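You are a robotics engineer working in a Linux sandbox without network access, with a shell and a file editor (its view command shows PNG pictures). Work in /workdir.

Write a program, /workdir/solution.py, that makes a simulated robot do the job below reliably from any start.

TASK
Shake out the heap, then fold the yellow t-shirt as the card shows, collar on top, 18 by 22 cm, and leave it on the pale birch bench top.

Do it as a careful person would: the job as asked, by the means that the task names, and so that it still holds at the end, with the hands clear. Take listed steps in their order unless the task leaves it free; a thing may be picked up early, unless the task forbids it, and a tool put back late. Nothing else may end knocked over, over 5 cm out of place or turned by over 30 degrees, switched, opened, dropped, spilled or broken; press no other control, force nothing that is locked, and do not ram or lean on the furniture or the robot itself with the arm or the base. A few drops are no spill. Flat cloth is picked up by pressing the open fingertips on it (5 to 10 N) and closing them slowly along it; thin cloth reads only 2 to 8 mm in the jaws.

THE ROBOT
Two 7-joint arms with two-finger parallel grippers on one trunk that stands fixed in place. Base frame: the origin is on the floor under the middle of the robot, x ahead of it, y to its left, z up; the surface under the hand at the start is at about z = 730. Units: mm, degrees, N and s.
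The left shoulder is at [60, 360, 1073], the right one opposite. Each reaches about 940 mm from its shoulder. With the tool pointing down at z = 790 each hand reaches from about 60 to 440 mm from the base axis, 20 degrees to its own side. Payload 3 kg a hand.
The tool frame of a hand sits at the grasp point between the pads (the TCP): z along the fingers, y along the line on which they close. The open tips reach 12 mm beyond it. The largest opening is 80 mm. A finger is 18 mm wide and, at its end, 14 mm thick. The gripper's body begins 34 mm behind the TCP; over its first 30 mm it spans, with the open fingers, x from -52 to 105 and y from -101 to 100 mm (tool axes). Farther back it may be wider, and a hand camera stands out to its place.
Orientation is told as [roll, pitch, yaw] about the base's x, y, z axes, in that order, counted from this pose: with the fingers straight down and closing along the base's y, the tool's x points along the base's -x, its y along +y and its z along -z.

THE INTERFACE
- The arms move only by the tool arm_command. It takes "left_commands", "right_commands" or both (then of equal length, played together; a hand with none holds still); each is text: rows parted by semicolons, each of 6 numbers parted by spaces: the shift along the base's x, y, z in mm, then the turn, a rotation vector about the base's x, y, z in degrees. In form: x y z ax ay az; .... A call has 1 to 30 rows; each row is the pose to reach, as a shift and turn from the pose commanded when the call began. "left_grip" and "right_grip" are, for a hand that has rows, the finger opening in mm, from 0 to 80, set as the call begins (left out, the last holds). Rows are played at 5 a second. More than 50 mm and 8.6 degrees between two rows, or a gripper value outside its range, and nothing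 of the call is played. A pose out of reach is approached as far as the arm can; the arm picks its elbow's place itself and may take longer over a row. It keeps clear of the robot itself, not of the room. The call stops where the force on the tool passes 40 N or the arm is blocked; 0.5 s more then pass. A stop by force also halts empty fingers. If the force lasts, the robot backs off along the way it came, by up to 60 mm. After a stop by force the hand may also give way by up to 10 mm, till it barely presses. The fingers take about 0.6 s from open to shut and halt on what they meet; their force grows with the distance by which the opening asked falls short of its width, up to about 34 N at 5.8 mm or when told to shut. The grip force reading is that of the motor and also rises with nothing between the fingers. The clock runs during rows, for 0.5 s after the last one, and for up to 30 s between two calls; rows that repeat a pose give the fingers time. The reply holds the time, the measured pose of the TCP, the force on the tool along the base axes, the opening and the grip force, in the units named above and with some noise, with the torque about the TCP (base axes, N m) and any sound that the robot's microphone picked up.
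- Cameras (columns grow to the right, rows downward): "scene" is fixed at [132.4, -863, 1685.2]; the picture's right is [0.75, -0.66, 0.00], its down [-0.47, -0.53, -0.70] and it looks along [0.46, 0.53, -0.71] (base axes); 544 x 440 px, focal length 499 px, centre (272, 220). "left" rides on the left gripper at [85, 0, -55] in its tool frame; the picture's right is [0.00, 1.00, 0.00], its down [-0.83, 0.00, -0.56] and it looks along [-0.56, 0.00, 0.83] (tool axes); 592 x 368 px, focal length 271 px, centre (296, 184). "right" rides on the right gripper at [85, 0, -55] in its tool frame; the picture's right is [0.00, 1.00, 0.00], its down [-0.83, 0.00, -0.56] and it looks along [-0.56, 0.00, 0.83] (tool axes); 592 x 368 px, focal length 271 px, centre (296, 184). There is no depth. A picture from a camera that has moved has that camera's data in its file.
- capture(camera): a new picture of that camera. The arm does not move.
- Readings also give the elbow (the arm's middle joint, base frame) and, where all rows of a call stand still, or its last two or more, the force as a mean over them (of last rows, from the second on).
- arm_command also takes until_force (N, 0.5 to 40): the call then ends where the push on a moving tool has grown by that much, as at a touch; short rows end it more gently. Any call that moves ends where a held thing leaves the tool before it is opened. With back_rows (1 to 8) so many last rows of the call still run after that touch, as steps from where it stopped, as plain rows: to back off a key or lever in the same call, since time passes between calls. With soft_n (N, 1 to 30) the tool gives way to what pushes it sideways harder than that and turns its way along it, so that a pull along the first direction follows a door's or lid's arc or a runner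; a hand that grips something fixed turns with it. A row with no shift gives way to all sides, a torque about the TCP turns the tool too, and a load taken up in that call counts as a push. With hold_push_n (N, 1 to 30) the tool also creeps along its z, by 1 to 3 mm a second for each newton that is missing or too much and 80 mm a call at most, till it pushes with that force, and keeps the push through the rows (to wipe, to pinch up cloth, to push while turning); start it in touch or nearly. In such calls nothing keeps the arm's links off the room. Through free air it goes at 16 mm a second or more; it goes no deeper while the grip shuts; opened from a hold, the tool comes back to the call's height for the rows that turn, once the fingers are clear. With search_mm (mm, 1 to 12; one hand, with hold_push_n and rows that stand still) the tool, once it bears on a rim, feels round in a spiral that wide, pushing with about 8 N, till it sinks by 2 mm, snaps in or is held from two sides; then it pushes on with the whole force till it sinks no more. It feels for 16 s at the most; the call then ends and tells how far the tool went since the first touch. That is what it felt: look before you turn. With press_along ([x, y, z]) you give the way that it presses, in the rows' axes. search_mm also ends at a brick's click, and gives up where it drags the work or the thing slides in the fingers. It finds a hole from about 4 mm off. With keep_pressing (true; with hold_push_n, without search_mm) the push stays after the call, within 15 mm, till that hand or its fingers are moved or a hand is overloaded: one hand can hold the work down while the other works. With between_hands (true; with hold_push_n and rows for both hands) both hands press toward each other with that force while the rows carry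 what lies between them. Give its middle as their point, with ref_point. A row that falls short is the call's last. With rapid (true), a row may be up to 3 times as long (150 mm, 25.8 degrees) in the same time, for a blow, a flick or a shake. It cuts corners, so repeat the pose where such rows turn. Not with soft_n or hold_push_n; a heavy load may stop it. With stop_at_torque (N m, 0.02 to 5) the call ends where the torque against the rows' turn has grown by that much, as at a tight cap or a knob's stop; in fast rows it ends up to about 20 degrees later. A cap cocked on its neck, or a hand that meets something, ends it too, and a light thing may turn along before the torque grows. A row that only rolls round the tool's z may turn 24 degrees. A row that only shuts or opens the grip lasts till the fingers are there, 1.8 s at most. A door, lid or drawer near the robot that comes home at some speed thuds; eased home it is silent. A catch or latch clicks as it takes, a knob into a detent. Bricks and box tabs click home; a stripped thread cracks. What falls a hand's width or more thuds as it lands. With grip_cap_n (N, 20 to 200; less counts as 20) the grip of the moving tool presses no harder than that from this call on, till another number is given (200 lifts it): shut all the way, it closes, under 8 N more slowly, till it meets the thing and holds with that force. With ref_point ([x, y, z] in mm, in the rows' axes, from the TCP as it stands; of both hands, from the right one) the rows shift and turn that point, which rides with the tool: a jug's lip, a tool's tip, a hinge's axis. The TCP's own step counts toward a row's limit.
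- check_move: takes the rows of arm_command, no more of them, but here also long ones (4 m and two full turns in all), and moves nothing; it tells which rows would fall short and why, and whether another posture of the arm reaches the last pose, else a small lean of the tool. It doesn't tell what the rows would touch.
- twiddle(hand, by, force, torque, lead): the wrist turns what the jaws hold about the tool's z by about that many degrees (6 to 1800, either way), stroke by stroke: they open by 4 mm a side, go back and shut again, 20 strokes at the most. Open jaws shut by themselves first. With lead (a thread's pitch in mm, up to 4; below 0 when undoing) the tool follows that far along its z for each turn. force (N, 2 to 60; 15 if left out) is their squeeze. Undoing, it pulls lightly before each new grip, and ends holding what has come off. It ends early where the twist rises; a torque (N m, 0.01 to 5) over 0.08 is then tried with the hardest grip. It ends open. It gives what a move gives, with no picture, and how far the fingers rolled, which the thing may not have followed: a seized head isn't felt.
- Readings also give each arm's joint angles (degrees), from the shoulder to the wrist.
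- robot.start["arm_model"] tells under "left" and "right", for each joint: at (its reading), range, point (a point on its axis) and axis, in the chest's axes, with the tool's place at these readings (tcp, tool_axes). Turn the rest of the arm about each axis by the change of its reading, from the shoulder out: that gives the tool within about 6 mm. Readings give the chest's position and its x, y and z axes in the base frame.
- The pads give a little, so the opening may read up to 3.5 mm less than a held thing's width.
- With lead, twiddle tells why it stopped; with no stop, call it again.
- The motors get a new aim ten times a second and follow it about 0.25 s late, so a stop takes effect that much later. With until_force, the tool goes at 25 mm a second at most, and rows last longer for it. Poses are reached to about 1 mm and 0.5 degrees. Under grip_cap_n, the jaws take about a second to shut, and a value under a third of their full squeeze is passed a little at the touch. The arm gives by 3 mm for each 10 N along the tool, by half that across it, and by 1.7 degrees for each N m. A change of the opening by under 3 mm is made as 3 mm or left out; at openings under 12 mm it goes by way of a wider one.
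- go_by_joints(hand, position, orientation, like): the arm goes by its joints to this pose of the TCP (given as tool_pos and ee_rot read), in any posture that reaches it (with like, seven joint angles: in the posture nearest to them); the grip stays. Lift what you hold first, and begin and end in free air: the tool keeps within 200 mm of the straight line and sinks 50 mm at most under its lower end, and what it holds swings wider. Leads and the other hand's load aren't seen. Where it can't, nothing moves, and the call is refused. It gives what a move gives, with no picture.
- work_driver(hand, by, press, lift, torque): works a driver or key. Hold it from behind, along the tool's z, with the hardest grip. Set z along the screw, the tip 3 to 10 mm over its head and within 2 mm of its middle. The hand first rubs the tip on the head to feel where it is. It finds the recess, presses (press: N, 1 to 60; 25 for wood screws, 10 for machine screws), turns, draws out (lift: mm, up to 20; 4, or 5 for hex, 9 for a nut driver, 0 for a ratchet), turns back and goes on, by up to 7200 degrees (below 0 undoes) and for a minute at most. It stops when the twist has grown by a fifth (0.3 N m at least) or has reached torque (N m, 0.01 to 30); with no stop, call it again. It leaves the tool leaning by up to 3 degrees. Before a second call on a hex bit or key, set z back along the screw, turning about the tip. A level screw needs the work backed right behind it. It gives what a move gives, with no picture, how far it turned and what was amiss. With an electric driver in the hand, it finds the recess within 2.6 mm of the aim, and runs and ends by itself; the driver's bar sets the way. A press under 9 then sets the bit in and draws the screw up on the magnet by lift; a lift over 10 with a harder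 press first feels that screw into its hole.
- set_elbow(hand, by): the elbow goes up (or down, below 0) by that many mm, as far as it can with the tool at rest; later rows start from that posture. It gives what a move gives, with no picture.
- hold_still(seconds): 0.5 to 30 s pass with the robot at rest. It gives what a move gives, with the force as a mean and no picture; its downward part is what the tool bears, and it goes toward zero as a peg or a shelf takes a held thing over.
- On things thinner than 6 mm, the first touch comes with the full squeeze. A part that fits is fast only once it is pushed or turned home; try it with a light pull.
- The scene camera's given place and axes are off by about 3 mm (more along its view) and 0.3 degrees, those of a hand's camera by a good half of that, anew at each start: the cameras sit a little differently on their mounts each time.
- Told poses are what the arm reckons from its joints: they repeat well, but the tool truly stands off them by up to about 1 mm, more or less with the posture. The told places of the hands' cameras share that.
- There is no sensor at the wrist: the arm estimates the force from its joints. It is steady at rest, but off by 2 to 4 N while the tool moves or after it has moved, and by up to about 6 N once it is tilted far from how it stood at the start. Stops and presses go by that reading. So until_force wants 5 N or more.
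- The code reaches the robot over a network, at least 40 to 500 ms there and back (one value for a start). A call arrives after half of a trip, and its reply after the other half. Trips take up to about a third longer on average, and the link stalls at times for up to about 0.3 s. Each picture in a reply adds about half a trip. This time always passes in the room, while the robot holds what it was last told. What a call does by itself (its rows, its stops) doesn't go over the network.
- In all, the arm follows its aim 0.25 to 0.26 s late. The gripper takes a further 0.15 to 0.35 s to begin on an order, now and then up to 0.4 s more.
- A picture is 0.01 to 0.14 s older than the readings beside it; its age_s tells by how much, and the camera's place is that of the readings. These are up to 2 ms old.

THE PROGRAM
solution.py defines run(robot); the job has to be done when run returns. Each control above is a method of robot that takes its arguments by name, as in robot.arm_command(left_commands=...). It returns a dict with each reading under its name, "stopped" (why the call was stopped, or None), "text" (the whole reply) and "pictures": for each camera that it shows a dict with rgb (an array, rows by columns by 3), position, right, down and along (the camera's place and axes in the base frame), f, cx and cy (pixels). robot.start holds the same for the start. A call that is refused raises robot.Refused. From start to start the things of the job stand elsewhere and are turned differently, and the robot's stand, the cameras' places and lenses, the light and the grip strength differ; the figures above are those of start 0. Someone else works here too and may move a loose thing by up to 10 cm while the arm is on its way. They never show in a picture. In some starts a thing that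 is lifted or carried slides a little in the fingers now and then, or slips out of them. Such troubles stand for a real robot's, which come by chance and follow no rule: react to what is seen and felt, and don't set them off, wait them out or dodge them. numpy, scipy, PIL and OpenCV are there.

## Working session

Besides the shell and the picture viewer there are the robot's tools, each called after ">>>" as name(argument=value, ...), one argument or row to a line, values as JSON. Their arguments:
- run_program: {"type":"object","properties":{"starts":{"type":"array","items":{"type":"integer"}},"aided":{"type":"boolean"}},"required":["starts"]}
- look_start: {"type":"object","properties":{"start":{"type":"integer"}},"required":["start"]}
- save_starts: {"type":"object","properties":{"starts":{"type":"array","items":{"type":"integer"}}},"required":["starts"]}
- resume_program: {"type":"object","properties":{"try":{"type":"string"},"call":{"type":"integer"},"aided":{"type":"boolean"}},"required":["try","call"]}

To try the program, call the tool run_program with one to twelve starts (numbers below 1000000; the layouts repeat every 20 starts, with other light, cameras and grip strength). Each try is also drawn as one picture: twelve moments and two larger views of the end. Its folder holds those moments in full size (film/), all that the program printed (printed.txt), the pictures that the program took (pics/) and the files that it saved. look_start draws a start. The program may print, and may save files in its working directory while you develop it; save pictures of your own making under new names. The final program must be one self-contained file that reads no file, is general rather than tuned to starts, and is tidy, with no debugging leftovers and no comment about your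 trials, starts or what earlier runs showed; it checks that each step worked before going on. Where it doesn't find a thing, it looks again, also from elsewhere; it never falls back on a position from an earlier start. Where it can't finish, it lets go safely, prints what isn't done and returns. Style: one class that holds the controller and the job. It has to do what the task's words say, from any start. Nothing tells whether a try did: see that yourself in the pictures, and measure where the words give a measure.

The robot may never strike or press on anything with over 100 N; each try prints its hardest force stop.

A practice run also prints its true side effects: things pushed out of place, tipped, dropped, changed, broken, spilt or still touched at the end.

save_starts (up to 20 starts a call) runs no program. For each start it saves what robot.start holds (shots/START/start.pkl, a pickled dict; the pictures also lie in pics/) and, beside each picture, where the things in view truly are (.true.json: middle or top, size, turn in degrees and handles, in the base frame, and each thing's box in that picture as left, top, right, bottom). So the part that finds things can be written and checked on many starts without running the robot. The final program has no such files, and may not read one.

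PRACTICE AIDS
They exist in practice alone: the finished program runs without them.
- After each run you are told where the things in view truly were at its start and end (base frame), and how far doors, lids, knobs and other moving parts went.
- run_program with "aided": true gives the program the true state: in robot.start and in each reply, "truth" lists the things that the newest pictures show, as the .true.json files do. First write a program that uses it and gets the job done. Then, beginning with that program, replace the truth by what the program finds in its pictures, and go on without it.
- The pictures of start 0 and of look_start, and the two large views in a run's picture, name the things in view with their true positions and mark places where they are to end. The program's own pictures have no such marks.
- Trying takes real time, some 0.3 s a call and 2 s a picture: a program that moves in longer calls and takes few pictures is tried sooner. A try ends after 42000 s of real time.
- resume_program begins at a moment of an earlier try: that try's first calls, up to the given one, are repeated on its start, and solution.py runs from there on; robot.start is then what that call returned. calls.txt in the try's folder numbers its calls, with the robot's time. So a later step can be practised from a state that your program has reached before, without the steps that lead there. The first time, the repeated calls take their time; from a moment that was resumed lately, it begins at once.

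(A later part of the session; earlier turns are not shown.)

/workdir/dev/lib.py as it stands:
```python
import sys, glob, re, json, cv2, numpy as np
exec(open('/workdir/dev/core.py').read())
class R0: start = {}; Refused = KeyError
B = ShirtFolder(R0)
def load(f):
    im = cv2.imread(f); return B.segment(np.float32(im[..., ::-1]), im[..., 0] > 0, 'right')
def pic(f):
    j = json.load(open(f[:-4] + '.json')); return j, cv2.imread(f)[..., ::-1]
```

```bash
cd /workdir; sed -n 420,1000p dev/core.py
```

```text
        outline = np.array([v[abs(u - at) < 1.2].max(initial=v.max() - 45) for at in us])
        collar = np.interp(abs(span), *np.transpose([NAPE, NECK, SHOULDER]))
        gaps = np.lib.stride_tricks.sliding_window_view(outline, len(span)) - collar
        gaps -= gaps.mean(1, keepdims=True) + np.outer(np.clip(gaps @ span / (span @ span), -0.12, 0.12), span)
        return us[span[-1] + np.argmin(abs(gaps).mean(1))]

    # ------------------------------------------------------------------ shaking out and spreading

    def reaching(self, hand, place, attitude):
        """That pose, with the fingers leant outward as far as the arm needs to get there."""
        offset = place - self.arm_root(hand)
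        for lean in np.radians(np.arange(0, 61, 3)):
            wrist = (np.linalg.norm(offset[:2]) - 207 * np.sin(lean) - 88 * np.cos(lean),
                     offset[2] + 207 * np.cos(lean) - 88 * np.sin(lean))
            if np.hypot(*wrist) < 695:
                break
        axis = np.append(-normal(unit(offset[:2])), 0)
        return place, Rotation.from_rotvec(lean * axis) * attitude

    def shake(self, hands):
        self.move({h: [(self.place(h) - [0, 0, drop], None) for drop in (110, 110, 0, 0) * 2 + (0,)] for h in hands},
                  step=140)
        self.check_hold(hands)

    def trail(self, hand):
        """Lift the shirt with one hand, shake it and draw it out on the bench toward that hand's side."""
        side = SIDE[hand]
        grasp = turn(yaw=-60 * side)
        self.move({hand: [self.reaching(hand, self.above((490, 0), 610), grasp)],
                   OTHER[hand]: [(self.above((440, -385 * side), 230), turn(yaw=30 * side))]}, step=80)
        self.shake([hand])
        self.move({hand: [self.reaching(hand, self.above((480, y * side), height), turn(yaw=-yaw * side))
                          for y, height, yaw in ((-120, 540, 60), (120, 280, 30), (370, 50, 0))]})
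        self.check_hold([hand])

    def carry(self, stations, splay=90.0, stretch=0.0, step=48.0):
        """Carry what both hands hold through (x, y, height[, facing[, pitch]]) stations of its middle."""
        half = (np.linalg.norm((self.place("left") - self.place("right"))[:2]) + stretch) / 2

        def pose(hand, x, y, height, facing=0.0, pitch=0.0):
            place = self.above((x, y) + SIDE[hand] * half * direction(facing + 90), height)
            return self.reaching(hand, place, turn(pitch=pitch) * turn(yaw=facing - splay * SIDE[hand]))

        self.move({hand: [pose(hand, *station) for station in stations] for hand in SIDE}, step=step)
        self.check_hold(SIDE)

    def hang(self, x, height, splay=90.0, stretch=6.0):
        """Lift what both hands hold to hang straight ahead of the robot."""
        left, right = self.place("left")[:2], self.place("right")[:2]
        middle, facing = (left + right) / 2, heading(-normal(left - right))
        self.carry([(*(middle + ((x, 0) - middle) * k), height * k, facing * max(1 - 1.4 * k, 0))
                    for k in np.linspace(0.1, 1, 7)], splay, stretch, step=100)

    def shake_and_lay(self, far, near, slack):
        """Shake the shirt between two of its tips and draw it out toward the robot."""
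        if np.linalg.norm(self.place("left") - self.place("right")) - slack < 300:
            raise RuntimeError("the hands are too close together to shake the shirt")
        self.hang(far, 435, splay=0, stretch=-slack)
        self.shake(SIDE)
        self.carry([*np.linspace((far, 0, 335), (near, 0, 12), 15), (near, 0, 5)], splay=0)
        self.let_go({h: (0, 24 * s) for h, s in SIDE.items()})

    def shake_out(self, view):
        """Hand the shirt over, each time to the point that hung lowest, and lay it out between the last two."""
        tip = view.points[np.argmin(np.linalg.norm((view.points - (700, 0)) * [1, 0.3], axis=1))]
        hand = "left" if tip[1] > 0 else "right"
        self.pinch({hand: self.pointing(view, tip)}, bite=44, opening=50, thick=15)
        for again in (True, False):
            self.trail(hand)
            holder, hand = hand, OTHER[hand]
            view = self.look(hand, 480, 30 * SIDE[hand], 540)
            if not view.found:
                raise RuntimeError("the shirt did not trail over the bench")
            tip = view.points[np.argmax(np.linalg.norm(view.points - self.place(holder)[:2], axis=1))]
            self.pinch({hand: self.pointing(view, tip)}, bite=24, opening=36)
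            if again:
                self.let_go({holder: (0, 0)}, 80)
        self.shake_and_lay(730, 385, slack=20)

    def lay_by_cuffs(self, view, cuffs):
        """Shake the shirt by both cuffs, which lets the body fall open."""
        middle = view.points.mean(0)
        tips = sorted((self.tip_near(view, cuff.place, cuff.place - middle) for cuff in cuffs), key=lambda tip: -tip[1])
        self.pinch({h: self.pointing(view, tip) for h, tip in zip(SIDE, tips)}, bite=30, opening=38)
        self.shake_and_lay(720, 360, slack=30)

    def take_hem(self, view, middle, up, turn_over):
        """Take the hem by both corners."""
        edges = []
        for s in (1, -1):
            corner = self.tip_near(view, middle + s * HEM[0] * normal(up), s * normal(up) - up)
            edges.append(self.edge_from(view, corner - s * 15 * normal(up), -up))
        self.pinch(dict(zip(SIDE, edges[::-1] if turn_over else edges)), facing=heading(-up if turn_over else up))

    def change_hands(self):
        """Set the hem down pointing at the robot, and take each corner with the other hand."""
        self.carry([(430, 10, 130), (500, 20, 460), (490, 20, 460, 30), (480, 30, 460, 60), (480, 55, 460, 78),
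                    (480, 65, 450, 82), (480, 75, 440, 85), (480, 95, 400, 90), (480, 110, 170, 90),
                    (480, -50, 12, 90), (480, -50, 5, 90)], step=40)
        self.let_go(dict.fromkeys(SIDE, (0, -20)))
        self.take_hem(self.survey(), np.array([480, -65]), direction(90), turn_over=True)

    def lay_by_hem(self):
        """Hang the shirt by its hem, which lets the collar fall open, and draw it out toward the robot."""
        self.hang(748, 455)
        self.carry([(748, 0, 437), (HEM_PLACE + BITE, 0, 12), (HEM_PLACE + BITE, 0, 5)])
        self.let_go(dict.fromkeys(SIDE, (-24, 0)))

    def lay_by_shoulders(self, view, frame):
        """Hang the shirt by its shoulders, which lets the sleeves fall open, and draw it out away from the robot."""
        self.pinch({h: self.edge_from(view, frame.at(s * GRIP_U, CUFF_TOP[1]), frame.along) for h, s in SIDE.items()})
        drop = SHOULDER[1] - 12
        self.hang(HEM_PLACE + 60, drop + 50)
        self.carry([(HEM_PLACE, 0, drop + clear) for clear in (40, 30, 20, 10)]
                   + [(HEM_PLACE + drop + 4, 0, height) for height in (12, 5)])
        self.let_go(dict.fromkeys(SIDE, (24, 0)))

    def open_frame(self, view):
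        """The frame of the open shirt, from the middle of its hem to its neck, and whether it lies fit to fold."""
        body = self.measure(view, (40, 215))
        frame = self.frame(view, body.origin, unit(body.at(self.find_neck(body.u, body.v), NAPE[1]) - body.origin))
        frame.ready = (min(frame.u.max(), -frame.u.min()) > CUFF_TOP[0] - 24 and abs(frame.v.max() - NECK[1]) < 14
                       and np.ptp(body.sides, axis=1).min() > 2 * HEM[0] - 18 and self.in_place(frame))
        return frame

    @staticmethod
    def in_place(frame):
        """Whether the shirt lies where both arms can fold it."""
        return abs(frame.origin[0] - HEM_PLACE) < 30 and abs(frame.origin[1]) < 50 and abs(heading(frame.along)) < 9

    def spread(self):
        """Work the shirt until it lies smooth and face down, with the collar away from the robot."""
        smoothed = 0
        for _ in range(14):
            try:
                view = self.survey()
                lie = self.fit(view)
                hems, cuffs = ([lie.locate(np.array(point) * [s, 1]) for s in (1, -1)] for point in (HEM, CUFF_TOP))
                middle, span = (hems[0].place + hems[1].place) / 2, cuffs[0].place - cuffs[1].place
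                up = unit(normal(hems[1].place - hems[0].place))
                up *= np.sign(up @ (view.points.mean(0) - middle))
                if lie.flat and not view.face_up and abs(heading(up)) < 15 and middle[0] < 330 and abs(middle[1]) < 120:
                    frame = self.open_frame(view)
                    if smoothed and frame.ready:
                        return view, frame
                    smoothed = (smoothed + 1) % 4
                    if smoothed:
                        self.lay_by_shoulders(view, frame)
                    else:
                        self.lay_by_cuffs(view, cuffs)
                elif lie.misfit < 0.25 and min(hem.clear for hem in hems) > 40 and hems[0].turned == hems[1].turned:
                    self.take_hem(view, middle, up, turn_over=up[0] < 0)
                    if view.face_up and up[0] > 0:
                        self.change_hands()
                    self.lay_by_hem()
                elif lie.misfit < 0.19 and np.linalg.norm(span) > 370 and abs(span[1]) > 220:
                    self.lay_by_cuffs(view, cuffs)
                else:
                    self.shake_out(view)
            except self.mishaps as mishap:
                print(f"Looking again: {mishap}.")
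                self.release()
        raise RuntimeError("the shirt would not lie open")

    # ------------------------------------------------------------------ folding

    def swing(self, goals, low):
        """Carry each hand in an arch to its goal, to end that high over the bench."""
        ways = {}
        for hand, goal in goals.items():
            start = self.place(hand)[:2]
            rise = 0.45 * np.linalg.norm(goal - start)
            ways[hand] = [(self.above(start + (goal - start) * (1 - np.cos(np.pi * k)) / 2,
                                      2 + rise * np.sin(np.pi * k) ** 1.6 + (low[hand] - 2) * k), None)
                          for k in np.linspace(0, 1, 17)[1:]]
        self.move(ways)
        self.check_hold(goals)

    def fold_side(self, view, frame, side, line):
        """Fold one side with its sleeve over the back, along the line that far from the middle."""
        out = side * normal(frame.along)
        cuff_hand = "left" if side > 0 else "right"
        hem_hand = OTHER[cuff_hand]
        corner = self.tip_near(view, frame.at(side * HEM[0], 0), out - frame.along)
        tip = self.tip_near(view, frame.at(side * CUFF_TOP[0], CUFF_TOP[1]), out)
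        edges = {hem_hand: self.edge_from(view, corner + 15 * frame.along, out),
                 cuff_hand: self.edge_from(view, tip - 5 * frame.along, out)}
        bites = self.pinch(edges)
        hem = edges[hem_hand][0]
        self.swing({hem_hand: hem - (2 * ((hem - frame.origin) @ out - line) - bites[hem_hand]) * out,
                    cuff_hand: frame.at(side * (2 * line - CUFF_TOP[0] + bites[cuff_hand] + 8), CUFF_TOP[1] - 8)},
                   {hem_hand: 9, cuff_hand: 13 if side > 0 else 19})
        self.let_go(dict.fromkeys(SIDE, -26 * out))

    def fold_sides(self, view, frame):
        self.fold_side(view, frame, 1, STRIP / 2)
        view = self.survey()
        crease = self.measure(view, (20, 390), weights=(0, 1))
        half = -self.find_neck(crease.u, crease.v, near=-STRIP / 2)
        self.insist(abs(half - STRIP / 2) < 15 and crease.u.max() < 12, "the first side is folded crookedly")
        frame = self.frame(view, crease.at(-half, 0), crease.along)
        if not self.in_place(frame):
            raise RuntimeError("the shirt has slid out of place")
        self.fold_side(view, frame, -1, np.clip(2 * half, STRIP - 2, STRIP + 2) - half)

    def take_end(self, view, frame, inset, **grasp):
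        """Take the near end, that far in from each corner."""
        half = max(np.ptp(frame.sides[0]) / 2 - inset, 60)
        edges = {h: self.edge_from(view, frame.at(s * half, 100), -frame.along) for h, s in SIDE.items()}
        return half, self.pinch(edges, **grasp)

    def fold_hem(self):
        """Draw the strip straight and fold its hem up to the collar, with what turning it over will take back."""
        view = self.survey()
        frame = self.measure(view, (20, 390))
        self.insist(np.ptp(frame.u) < WIDTH + 10 and np.median(np.ptp(frame.sides, axis=1)) > WIDTH - 24,
                    "the second side is folded crookedly")
        if not self.in_place(frame):
            raise RuntimeError("the shirt has slid out of place")
        half, bites = self.take_end(view, frame, 17, bite=24, opening=32, thick=4)
        self.move({h: [(self.above(frame.at(s * half, bites[h] - 41), 8), None)] for h, s in SIDE.items()}, step=12)
        self.swing({h: frame.at(s * half, frame.v.max() - bites[h] - SHORT) for h, s in SIDE.items()},
                   dict.fromkeys(SIDE, 16))
        self.let_go(dict.fromkeys(SIDE, 24 * frame.along))

    def turn_over(self):
        """Lift the folded shirt by its crease and lay it down on its other face."""
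        view = self.survey()
        frame = self.measure(view, (20, 180))
        self.insist(np.ptp(frame.u) < WIDTH + TOLERANCE and abs(frame.v.max() - LENGTH) < 30,
                    "the hem is folded crookedly")
        self.take_end(view, frame, 22, bite=END_BITE, opening=END_BITE + 10, thick=8)
        x, y = frame.origin
        self.carry(TURN(x, y), step=26)
        self.let_go(dict.fromkeys(SIDE, (30, 0)), 36)

    def inspect(self):
        """Hold the folded shirt against the card."""
        x, y = self.survey().points.mean(0)
        pictures = []
        for dx, dy in ((-80, 0), (-15, -60), (-15, 60), (-15, 0)):
            self.move({"right": [self.viewpoint(min(x, 575) + dx, y + dy, 330)] * 3}, step=110)
            pictures.append(self.photograph("right"))
        self.park(["right"])
        view = self.segment(*self.rectify(pictures[-1], 12), "right")
        frame = self.measure(view, (35, 185))
        self.say('  FINAL', view.face_up, 'W', round(np.ptp(frame.u)), 'L', round(frame.v.max()), 'out', np.round(abs([frame.u.min(), frame.u.max()] - np.median(frame.sides, 0))), 'neck', self.find_neck(frame.u, -frame.v))

    # ------------------------------------------------------------------ the job

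    def insist(self, neat, complaint):
        """Begin again after an untidy fold, as long as there are tries left."""
        if not neat and not self.last_try:
            raise RuntimeError(complaint)

    def release(self):
        """Set down whatever is still held and take the hands off it."""
        aloft = [h for h in SIDE if 0.8 < self.state[h + "_width"] < 20 and self.place(h)[2] > BENCH + 80]
        with suppress(*self.mishaps):
            if len(aloft) == 1:
                self.park([OTHER[aloft[0]]])
                self.trail(aloft[0])
            elif aloft:
                shift = (520, 0) - (self.place("left") + self.place("right"))[:2] / 2
                self.move({h: [(self.above(self.place(h)[:2] + shift, 50), None)] for h in SIDE})
        with suppress(*self.mishaps):
            self.move({h: [(None, None)] * 3 for h in SIDE}, grip=60)
            self.move({h: [(self.place(h) + [0, 15 * s, 50], None)] for h, s in SIDE.items()})
        with suppress(*self.mishaps):
            self.park()

    def work(self):
        for tries_left in reversed(range(TRIES)):
            self.last_try = not tries_left
            try:
                self.fold_sides(*self.spread())
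                self.fold_hem()
                self.turn_over()
                self.inspect()
                print("The shirt is folded as the card shows.")
                return
            except self.mishaps as mishap:
                print(f"Beginning again: {mishap}." if tries_left else f"The folding is not done: {mishap}.")
                self.release()


def run(robot):
    ShirtFolder(robot).work()
```

```bash
cd /workdir; cat dev/hooks.py dev/tail.py dev/mk.sh; cat dev/stereo.py; ls runs | tail -30
```

```text
import os, time, pickle
START = int(os.getcwd().split('start')[-1].split('_')[0]) if 'start' in os.getcwd() else 0
def px(p): return tuple(int(round(v)) for v in ((MAP_CORNER - np.array(p[:2])) / MAP_STEP)[::-1])

class Count:
    def __init__(self, robot, dev): self.r = robot; self.d = dev; self.start = robot.start; self.Refused = robot.Refused
    def __getattr__(self, name):
        def f(**k):
            self.d.n += 1
            r = getattr(self.r, name)(**k); self.d.truth(r)
            if name == 'go_by_joints': self.d.say(f"[{self.d.n} t={r['t']}] joints", k['hand'], r['stopped'])
            return r
        return f

class Dev(ShirtFolder):
    def __init__(self, robot):
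        robot = Count(robot, self)
        super().__init__(robot)
        self.t0 = time.time(); self.n = 0; self.f = open('log.txt', 'w'); self.tr = None; self.im = None
        if 'left_tool_pos' not in self.state:
            self.state = robot.hold_still(seconds=0.5)
    def say(self, *a): print(*a, file=self.f, flush=True)
    def truth(self, s):
        for t in s.get('truth') or []:
            if 'shirt' in t['name']: self.tr = t
    def command(self, **a):
        import inspect
        goal = {h: self.place(h) + [float(v) for v in a[h + '_commands'].split(';')[-1].split()[:3]] for h in SIDE if h + '_commands' in a}
        super().command(**a)
        s = self.state; self.truth(s)
        tag = '<'.join([f.function for f in inspect.stack()[1:6] if f.function not in ('move', 'both', 'command', 'run', '_run', '<module>')][:2])
        self.say(f"[{self.n} {time.time()-self.t0:.0f}s t={s['t']}] {tag} {'STOP' if s.get('stopped') else ''}{f' GAP{self.gap:.0f}' if self.gap < 60 else ''}", *[
            f"| {h[0]} {np.round(s[h+'_tool_pos']).astype(int).tolist()} {np.round(s[h+'_ee_rot']).astype(int).tolist()} F{s[h+'_wrist_force'][2]} w{s[h+'_width']} e{np.round(s[h+'_elbow']).astype(int).tolist()} j3={s[h+'_joint angles'][2]:.0f} j7={s[h+'_joint angles'][6]:.0f}".replace(', ', ',')
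            + (f" SHORT{np.linalg.norm(g - self.place(h)):.0f}" if np.linalg.norm(g - self.place(h)) > 8 and 'hold_push_n' not in a else '') for h, g in goal.items()])
        self.gap = 999
        extra = [l for l in s['text'].split('\n') if l and not l.startswith(('t:', 'left_', 'right_', 'chest')) and 'joints allow' not in l]
        if extra: self.say('     NOTE', extra)
    def photograph(self, hand):
        p = super().photograph(hand)
        return p
    def segment(self, image, valid, *a, **k):
        v = super().segment(image, valid, *a, **k)
        self.im = np.uint8(np.clip(image, 0, 255))[..., ::-1].copy(); self.name = f'o{self.n:03d}.png'
        cv2.imwrite(f'raw{self.n:03d}.png', np.maximum(self.im, 1) * valid[..., None])
        if self.tr:
            for c, col in zip(self.tr['own_corners'] + [self.tr['neck']], [(0, 0, 255)] * 2 + [(255, 0, 0)] * 2 + [(255, 0, 255)]):
                cv2.circle(self.im, px(c), 2, col, -1)
            self.say(f'  LOOK {self.n} top', self.tr['top_z'], 'open', self.tr['lies_open'], np.array(self.tr['own_corners']).astype(int).tolist(), self.tr['neck'], 'C', np.array(self.tr['corners']).astype(int).tolist(), self.tr['centre'])
        cv2.imwrite(self.name, self.im)
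        return v
    def fit(self, view, *a, **k):
        F = super().fit(view, *a, **k)
        self.say(f'  FIT {int(self.name[1:4]) + 1}', round(F.misfit, 3), round(F.misfit, 3) if F.flat else 1, 'motif', view.face_up)
        for p in F.parts: cv2.polylines(self.im, [np.int32([px(q) for q in p])], True, (0, 0, 255))
        cv2.imwrite(self.name, self.im)
        return F
    def pinch(self, edges, bite=20, opening=26, **k):
        if self.im is not None:
            for p, d in edges.values():
                cv2.line(self.im, px(p - d * bite), px(p + d * (opening - bite)), (0, 130, 0), 1)
            cv2.imwrite(self.name, self.im)
        self.edges = edges
        r = super().pinch(edges, bite, opening, **k)
        if max(r.values()) > bite: self.say('  RETRY', self.n, r)
        return r
    def edge_below(self, hand, outward):
        e = super().edge_below(hand, outward); self.say('  EDGE', self.n, hand, round((e - self.edges[hand][0]) @ outward)); return e
    def release(self):
        import sys
        self.say('  MISHAP', self.n, sys.exc_info()[1]); super().release()
    def measure(self, view, body, *a, **k):
        fr = super().measure(view, body, *a, **k)
        tag = 'HALF' if k else {215: 'FLAT', 390: 'STRIP', 180: 'PACK', 185: 'DONE'}[body[1]]
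        self.say('  ' + tag, 'L', round(fr.v.max()), 'w', np.round(np.ptp(fr.sides, axis=1)[np.linspace(0, len(fr.sides) - 1, 5).astype(int)]).astype(int), 'u', round(fr.u.min()), round(fr.u.max()), np.round(fr.origin), round(heading(fr.along), 1), self.name)
        if tag == 'HALF': self.say('  NECK', -self.find_neck(fr.u, fr.v, -83))
        return fr
    def open_frame(self, view):
        fr = super().open_frame(view)
        self.say('  SLEEVES', fr.ready, self.name, round(fr.u.max()), round(-fr.u.min()), round(fr.v.max()))
        return fr
    def clearance(self, poses):
        c = super().clearance(poses); self.gap = min(self.gap, c); return c
    gap = 999

_run = run
def run(robot):
    import traceback
    try: _run(robot)
    except Exception as e:
        open('err.txt', 'w').write(traceback.format_exc()); print('ERR', repr(e)[:200])
#!/bin/bash
cd /workdir; cat dev/core.py dev/hooks.py "$@" dev/tail.py > solution.py; python3 -m py_compile solution.py
"""stereo.py RUNDIR... : height map of the packet from the last three right pictures -> tmp/a.png"""
exec(open('/workdir/dev/lib.py').read())
def P(f):
    j, rgb = pic(f); return dict({k: np.array(v) for k, v in j.items()}, rgb=np.float32(rgb))
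def stereo(ps):
    c = ps[-1]['position'][:2] + [15, 0]; N = 280
    xy = c + N / 2 - np.moveaxis(np.indices((N, N)), 0, -1)
    def warp(p, h, im=None):
        u, v = B.project(p, np.dstack([xy, 730 + h + np.zeros((N, N))])); return cv2.remap(p['rgb'] if im is None else im, u, v, cv2.INTER_CUBIC)
    G = []
    for p in ps:
        g = np.log(p['rgb'][..., :2].mean(2) + 8); g = cv2.GaussianBlur(g, (0, 0), 0.8) - cv2.GaussianBlur(g, (0, 0), 4)
        G.append(g / np.sqrt(cv2.GaussianBlur(g * g, (0, 0), 4) + 1e-5))
    H = np.arange(-4, 56, 1.0); C = []
    for h in H:
        w = np.array([warp(p, h, g) for p, g in zip(ps, G)]); C.append(cv2.GaussianBlur(w.var(0), (0, 0), 6))
    Z = ndimage.median_filter(H[np.argmin(C, 0)], 7)
    thr = np.percentile(yellowness(ps[-1]['rgb']), 40) + 0.3
    def sil(h):
        m = np.ones((N, N), bool)
        for p in ps:
            im = cv2.GaussianBlur(np.clip(warp(p, h), 0, 255), (0, 0), 1)
            m &= ndimage.binary_fill_holes(ndimage.binary_closing((yellowness(im) > thr) | (im[..., 2] > 1.6 * im[..., 0] + 5), iterations=3))
        return m
    M = sil(3) | sil(8) | sil(13); l, n = ndimage.label(M); M = l == l[N // 2, N // 2]
    return np.clip(warp(ps[-1], 10), 0, 255), Z, M
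if __name__ == '__main__':
    out = []
    for d in sys.argv[1:]:
        im, Z, M = stereo([P(f) for f in sorted(glob.glob(d + '/pics/*right.png'))[-4:]])
        inner = ndimage.binary_erosion(M, iterations=8); outer = ~ndimage.binary_dilation(M, iterations=15)
        rect = cv2.minAreaRect(np.float32(np.argwhere(M)[:, ::-1])); w, l = sorted(rect[1])
        top = re.findall(r'top (\d+)', open(d + '/log.txt').read()) if glob.glob(d + '/log.txt') else []
        print(d[5:], f'rect {w:.0f}x{l:.0f} fill {M.sum() / w / l:.2f} bench {np.median(Z[outer]):.0f} z10/50/99', np.percentile(Z[inner], [10, 50, 99]), 'true top', int(top[-1]) - 730 if top else '')
        im = np.uint8(np.clip(im * 215 / np.percentile(im, 97), 0, 255))[..., ::-1].copy(); cv2.polylines(im, [np.int32(cv2.boxPoints(rect))], True, (0, 0, 255))
        cv2.putText(im, d[5:], (3, 12), 0, .42, (255, 0, 0), 1)
        out.append(np.vstack([im, cv2.applyColorMap(np.uint8(np.clip(Z * 255 / 45, 0, 255)), cv2.COLORMAP_TURBO) * M[..., None]]))
    k = min(6, len(out)); out += [out[0] * 0] * (-len(out) % k)
    cv2.imwrite('/workdir/tmp/a.png', np.vstack([np.hstack(out[i:i + k]) for i in range(0, len(out), k)]))
014_start43
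014_start44
014_start45
014_start46
014_start47
015_start48
015_start49
015_start50
015_start51
015_start52
015_start53
015_start54
015_start55
015_start56
015_start57
015_start58
015_start59
016_start60
016_start61
016_start62
016_start63
016_start64
016_start65
016_start66
016_start67
016_start68
016_start69
016_start70
016_start71
x_start0
```

```bash
cd /workdir; cat dev/lib.py | head -40; time python3 dev/stereo.py runs/016_start6? runs/016_start7?; python3 - <<'E'
import json,glob
f=sorted(glob.glob('/workdir/shots/*/pics/*true.json'))[0]
for t in json.load(open(f)) if isinstance(json.load(open(f)),list) else json.load(open(f)).get('things',[]):
    print(str(t)[:900])
E
```

```text
import sys, glob, re, json, cv2, numpy as np
exec(open('/workdir/dev/core.py').read())
class R0: start = {}; Refused = KeyError
B = ShirtFolder(R0)
def load(f):
    im = cv2.imread(f); return B.segment(np.float32(im[..., ::-1]), im[..., 0] > 0, 'right')
def pic(f):
    j = json.load(open(f[:-4] + '.json')); return j, cv2.imread(f)[..., ::-1]
016_start60 rect 207x226 fill 0.86 bench 1 z10/50/99 [17. 23. 32.] true top 33
016_start61 rect 189x225 fill 0.89 bench 0 z10/50/99 [16. 24. 36.] true top 37
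016_start62 rect 174x211 fill 0.92 bench 2 z10/50/99 [23. 28. 45.] true top 43
016_start63 rect 185x231 fill 0.91 bench 3 z10/50/99 [21. 28. 35.] true top 33
016_start64 rect 201x226 fill 0.85 bench -3 z10/50/99 [15. 21. 35.] true top 36
016_start65 rect 196x223 fill 0.89 bench -1 z10/50/99 [16. 21. 41.] true top 30
016_start66 rect 182x222 fill 0.91 bench 9 z10/50/99 [28. 34. 44.] true top 36
016_start67 rect 189x231 fill 0.86 bench 0 z10/50/99 [16. 23. 35.] true top 38
016_start68 rect 194x229 fill 0.88 bench 2 z10/50/99 [19. 25. 34.] true top 33
016_start69 rect 191x221 fill 0.90 bench -1 z10/50/99 [17. 23. 43.] true top 33
016_start70 rect 172x226 fill 0.90 bench 0 z10/50/99 [21. 27. 38.] true top 35
016_start71 rect 178x223 fill 0.92 bench 0 z10/50/99 [21. 27. 36.] true top 37
{'name': 'pale birch bench top', 'top': [650.0, -30.0, 730.0], 'size': [1200.0, 790.0], 'yaw': -90.0}
{'name': 'yellow t-shirt', 'centre': [487.0, -99.0, 762.0], 'corners': [[588.0, -150.0, 734.0], [439.0, 18.0, 738.0], [389.0, -55.0, 732.0], [558.0, -199.0, 734.0]], 'top_z': 841.0, 'own_corners': [[566.0, -95.0, 731.0], [494.0, -104.0, 731.0], [438.0, -1.0, 731.0], [542.0, -176.0, 731.0]], 'lies_open': 0.21, 'neck': [403.0, -77.0, 735.0]}
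{'name': 'folding card', 'centre': [905.0, -131.0, 863.0], 'size': [420.0, 193.0, 265.0], 'yaw': -84.0, 'tilt': 0, 'foot_top_z': [730.0, 995.0], 'box': [0, 234, 138, 368]}
real	0m9.541s
user	0m9.056s
sys	0m0.504s
```

View /workdir/tmp/a.png

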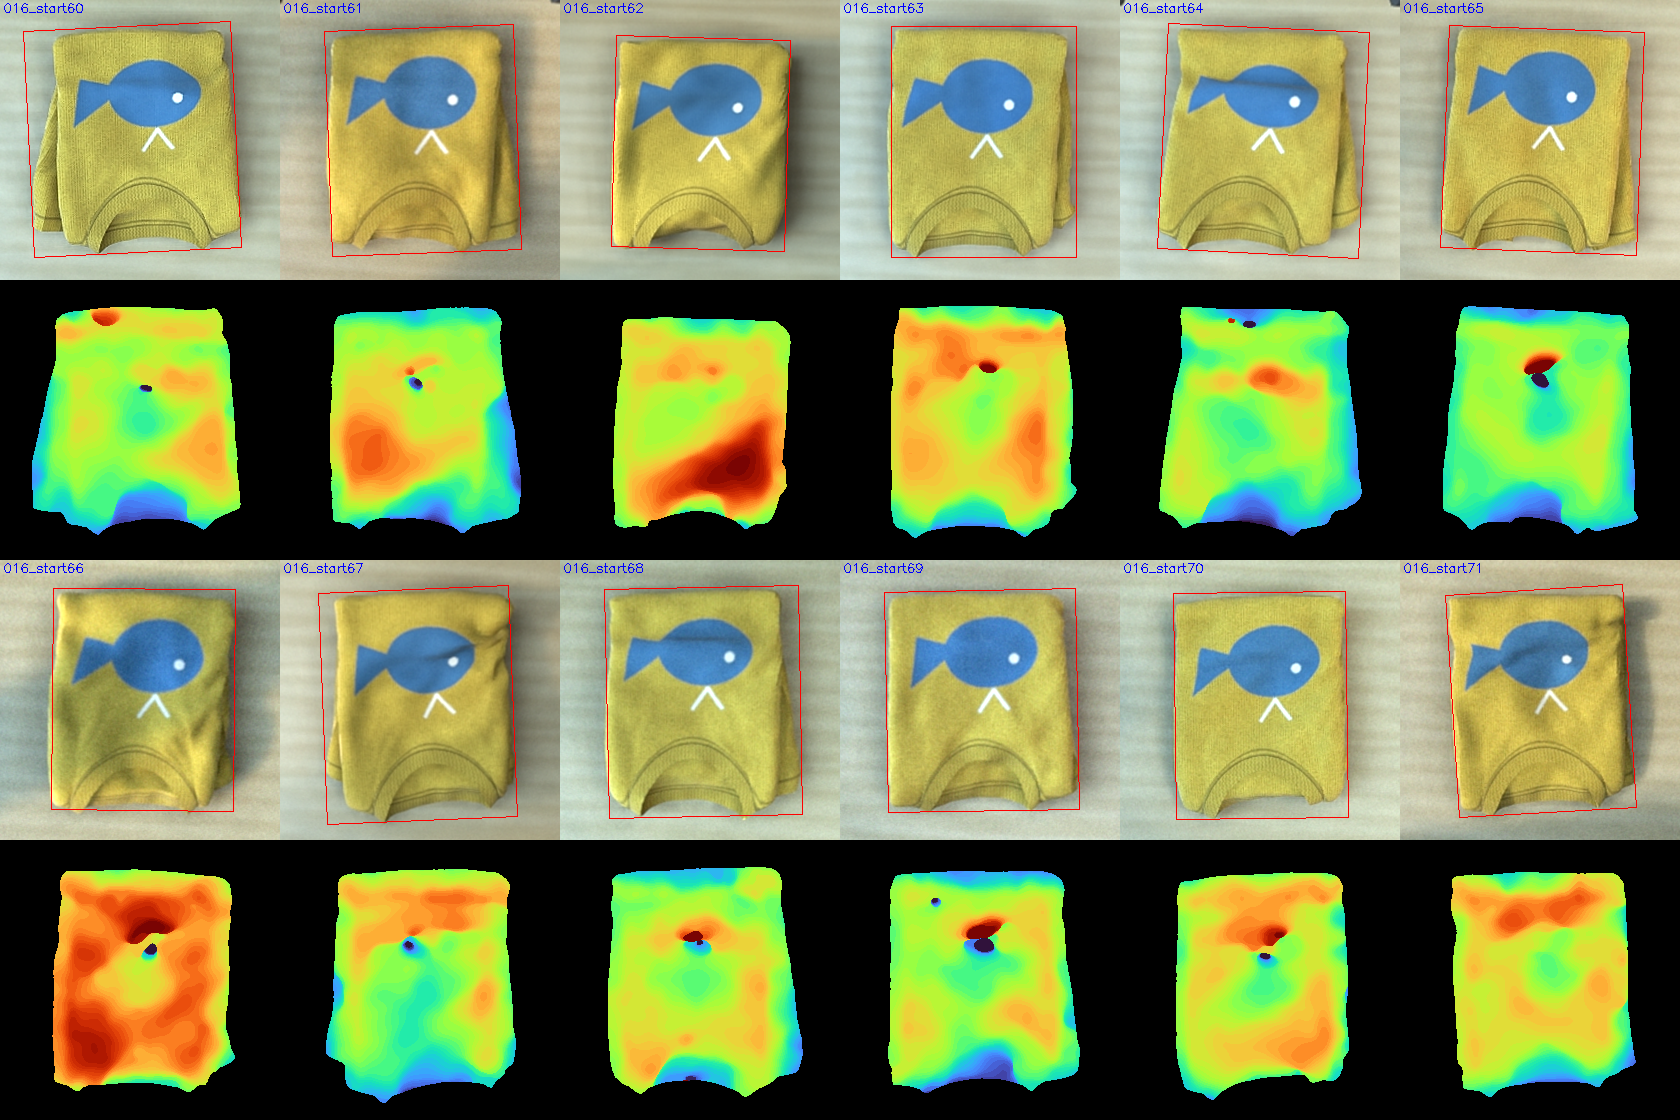

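```bash
cd /workdir; ls tmp | head -50; grep -h -A3 -E "DONE|FINAL" runs/016_start6[0-4]/log.txt | cut -c1-250 | head -30; grep -h "LOOK" runs/016_start60/log.txt | tail -1
```

```text
0.png
a.png
all.png
b.png
c.py
col.py
f.py
f0.png
f1.png
f2.png
f3.png
f4.png
f5.png
f6.png
f7.png
mock_start0
mock_start1
mock_start2
mock_start3
mock_start36
mock_start39
mock_start48
mock_start54
mock_start61
mock_start62
  DONE L 216 w [204 201 189 179 173] u -104 103 [442.   6.] -2.9 o132.png
  FINAL True W 206 L 216 out [9. 9.] neck -15
--
  DONE L 213 w [185 184 180 170 167] u -95 93 [391.  -6.] 3.9 o155.png
  FINAL True W 188 L 213 out [6. 2.] neck 16
--
  DONE L 205 w [168 171 170 168 170] u -87 86 [411.  16.] -2.7 o154.png
  FINAL True W 174 L 205 out [2. 1.] neck -8
--
  DONE L 218 w [183 177 182 179 171] u -93 91 [391.   2.] 0.4 o179.png
  FINAL True W 184 L 218 out [4. 1.] neck 11
--
  DONE L 212 w [197 189 180 170 162] u -100 99 [440.   8.] -1.6 o155.png
  FINAL True W 199 L 212 out [ 9. 10.] neck 19
  LOOK 132 top 763.0 open 0.27 [[450, -55, 738], [454, 78, 735], [526, -70, 750], [534, 56, 739]] [447.0, -8.0, 732.0] C [[652, -77, 738], [643, 83, 750], [460, 108, 740], [463, -99, 741]] [557.0, -1.0, 742.0]
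```

View /workdir/start0/pics/000_scene.png

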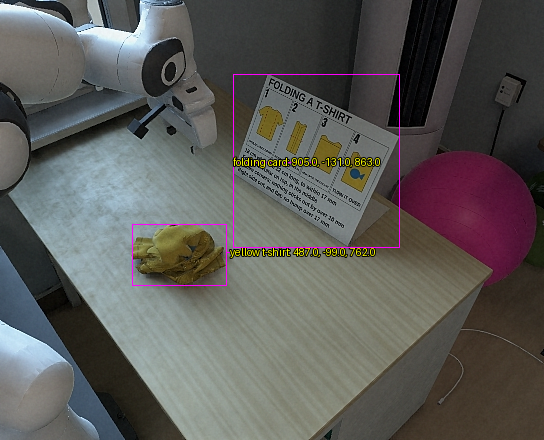

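```bash
cd /workdir; for d in runs/016_start*; do echo "== $d"; grep -h -E "^  (HALF|NECK|STRIP|PACK|DONE|FINAL)" $d/log.txt | cut -c3-80; done; cat dev/mont.py
```

```text
== runs/016_start60
HALF L 437 w [236 242 245 309 240] u -332 2 [279.  78.] -0.2 o081.png
NECK 79
STRIP L 437 w [164 170 168 167 162] u -88 86 [277.   1.] -2.8 o095.png
PACK L 222 w [176 176 176 173 171] u -89 89 [477. -15.] -2.1 o109.png
DONE L 216 w [204 201 189 179 173] u -104 103 [442.   6.] -2.9 o132.png
FINAL True W 206 L 216 out [9. 9.] neck -15
== runs/016_start61
HALF L 438 w [228 236 240 314 233] u -327 2 [278.  79.] 0.7 o097.png
NECK 90
STRIP L 435 w [153 162 164 161 156] u -84 83 [275. -12.] 0.9 o117.png
PACK L 221 w [173 171 171 168 162] u -88 88 [473. -10.] 2.1 o131.png
DONE L 213 w [185 184 180 170 167] u -95 93 [391.  -6.] 3.9 o155.png
FINAL True W 188 L 213 out [6. 2.] neck 16
== runs/016_start62
HALF L 442 w [237 239 242 309 252] u -327 2 [274.  78.] 0.5 o097.png
NECK 81
STRIP L 439 w [155 159 164 164 162] u -83 85 [272. -14.] 0.6 o117.png
PACK L 227 w [173 168 171 164 162] u -86 88 [470. -14.] 3.2 o131.png
DONE L 205 w [168 171 170 168 170] u -87 86 [411.  16.] -2.7 o154.png
FINAL True W 174 L 205 out [2. 1.] neck -8
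== runs/016_start63
HALF L 441 w [233 240 245 311 245] u -332 2 [276.  73.] 1.4 o126.png
NECK 83
STRIP L 443 w [167 170 168 167 155] u -85 85 [274.  -8.] -0.1 o140.png
PACK L 225 w [174 173 173 171 164] u -88 89 [472.  -7.] -0.7 o155.png
DONE L 218 w [183 177 182 179 171] u -93 91 [391.   2.] 0.4 o179.png
FINAL True W 184 L 218 out [4. 1.] neck 11
== runs/016_start64
HALF L 431 w [236 243 243 303 242] u -324 1 [280.  86.] -0.5 o103.png
NECK 78
STRIP L 433 w [171 171 162 164 161] u -86 88 [277.   4.] -1.0 o117.png
PACK L 223 w [173 173 174 173 170] u -87 87 [466.   0.] -1.0 o132.png
DONE L 212 w [197 189 180 170 162] u -100 99 [440.   8.] -1.6 o155.png
FINAL True W 199 L 212 out [ 9. 10.] neck 19
== runs/016_start65
HALF L 439 w [228 234 239 317 234] u -329 3 [277.  80.] 1.4 o197.png
NECK 89
STRIP L 438 w [165 170 170 167 161] u -86 85 [278.  -4.] 0.7 o211.png
PACK L 229 w [174 174 176 174 168] u -89 88 [478.   6.] -1.9 o225.png
DONE L 213 w [186 185 179 173 170] u -97 93 [400.   4.] -1.5 o249.png
FINAL True W 190 L 213 out [9. 4.] neck 9
== runs/016_start66
HALF L 442 w [234 242 248 312 248] u -337 1 [286.  83.] 0.8 o140.png
NECK 89
STRIP L 441 w [170 174 173 171 165] u -89 88 [285.   2.] -0.8 o154.png
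PACK L 229 w [183 179 180 177 176] u -92 91 [487.   6.] -1.7 o168.png
DONE L 213 w [182 174 177 170 173] u -95 89 [416.  11.] -2.0 o191.png
FINAL True W 185 L 213 out [8. 2.] neck 4
== runs/016_start67
HALF L 439 w [225 236 242 322 212] u -328 4 [286.  63.] 3.2 o125.png
NECK 95
STRIP L 438 w [168 168 167 165 156] u -86 86 [289. -16.] 2.3 o139.png
PACK L 222 w [174 176 177 176 174] u -89 89 [488. -12.] 2.6 o153.png
DONE L 218 w [182 179 171 168 170] u -92 92 [400.   1.] -0.6 o176.png
FINAL True W 185 L 218 out [7. 7.] neck -15
== runs/016_start68
HALF L 436 w [237 240 246 313 248] u -331 2 [284.  92.] -0.7 o148.png
NECK 81
STRIP L 435 w [165 173 170 167 156] u -88 87 [283.  14.] -2.6 o162.png
PACK L 222 w [176 177 176 173 167] u -90 89 [479.  -1.] -0.6 o176.png
DONE L 219 w [188 186 182 174 168] u -96 95 [433.  -7.] 3.3 o199.png
FINAL True W 191 L 219 out [6. 3.] neck 12
== runs/016_start69
HALF L 436 w [227 242 245 306 242] u -325 2 [284.  87.] -0.6 o168.png
NECK 83
STRIP L 434 w [161 171 173 168 159] u -89 86 [284.   4.] -1.4 o182.png
PACK L 216 w [177 174 173 170 165] u -88 89 [486.  -8.] 0.6 o197.png
DONE L 210 w [186 182 177 174 173] u -95 93 [402.  -3.] 2.5 o221.png
FINAL True W 187 L 210 out [6. 4.] neck 5
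== runs/016_start70
HALF L 434 w [239 243 246 294 239] u -315 1 [292.  89.] -0.1 o163.png
NECK 83
STRIP L 435 w [165 170 164 162 159] u -85 84 [291.  11.] -0.5 o177.png
PACK L 224 w [171 174 174 171 165] u -87 88 [489.  11.] -1.0 o191.png
DONE L 212 w [168 168 168 165 164] u -86 85 [414.   0.] 0.6 o214.png
FINAL True W 171 L 212 out [3. 1.] neck -2
== runs/016_start71
HALF L 439 w [228 236 242 311 238] u -329 2 [280.  87.] 0.1 o097.png
NECK 85
STRIP L 439 w [158 170 171 165 159] u -87 85 [278.  -3.] 0.2 o111.png
PACK L 225 w [177 174 174 173 167] u -88 90 [479.  -5.] -0.3 o126.png
DONE L 210 w [173 171 173 170 173] u -90 88 [401.  -6.] 2.0 o149.png
FINAL True W 177 L 210 out [4. 2.] neck 2
#!/usr/bin/env python3
"""mont.py cols width glob... -> tmp/a.png"""
import sys, glob, cv2, numpy as np, re, os
if os.path.exists('/workdir/tmp/a.png'): os.remove('/workdir/tmp/a.png')
cols, w = int(sys.argv[1]), int(sys.argv[2])
key=lambda s:[int(t) if t.isdigit() else t for t in re.split(r'(\d+)',s)]
args=sys.argv[3:]; crop=None
if args[0].startswith('crop='): crop=[int(v) for v in args[0][5:].split(',')]; args=args[1:]
fs = [f for g in args for f in sorted(glob.glob(g),key=key)]
ims = []
for f in fs:
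    im = cv2.imread(f)
    if crop: im=im[crop[1]:crop[3],crop[0]:crop[2]]
    im = cv2.resize(im, (w, int(im.shape[0] * w / im.shape[1])), interpolation=cv2.INTER_AREA if w<im.shape[1] else cv2.INTER_CUBIC)
    g=np.percentile(im,97); im=np.clip(im*(215/max(g,60)),0,255).astype('u1')
    cv2.putText(im, f.replace('runs/', '').replace('.png', '').replace('pics/', '').replace('start',''), (3, 12), 0, .42, (255, 0, 0), 1)
    ims.append(im)
H = max(i.shape[0] for i in ims)
ims = [np.pad(i, ((0, H - i.shape[0]), (0, 0), (0, 0))) for i in ims]
while len(ims) % cols: ims.append(ims[0] * 0)
cv2.imwrite('/workdir/tmp/a.png', np.vstack([np.hstack(ims[i:i + cols]) for i in range(0, len(ims), cols)]))
```

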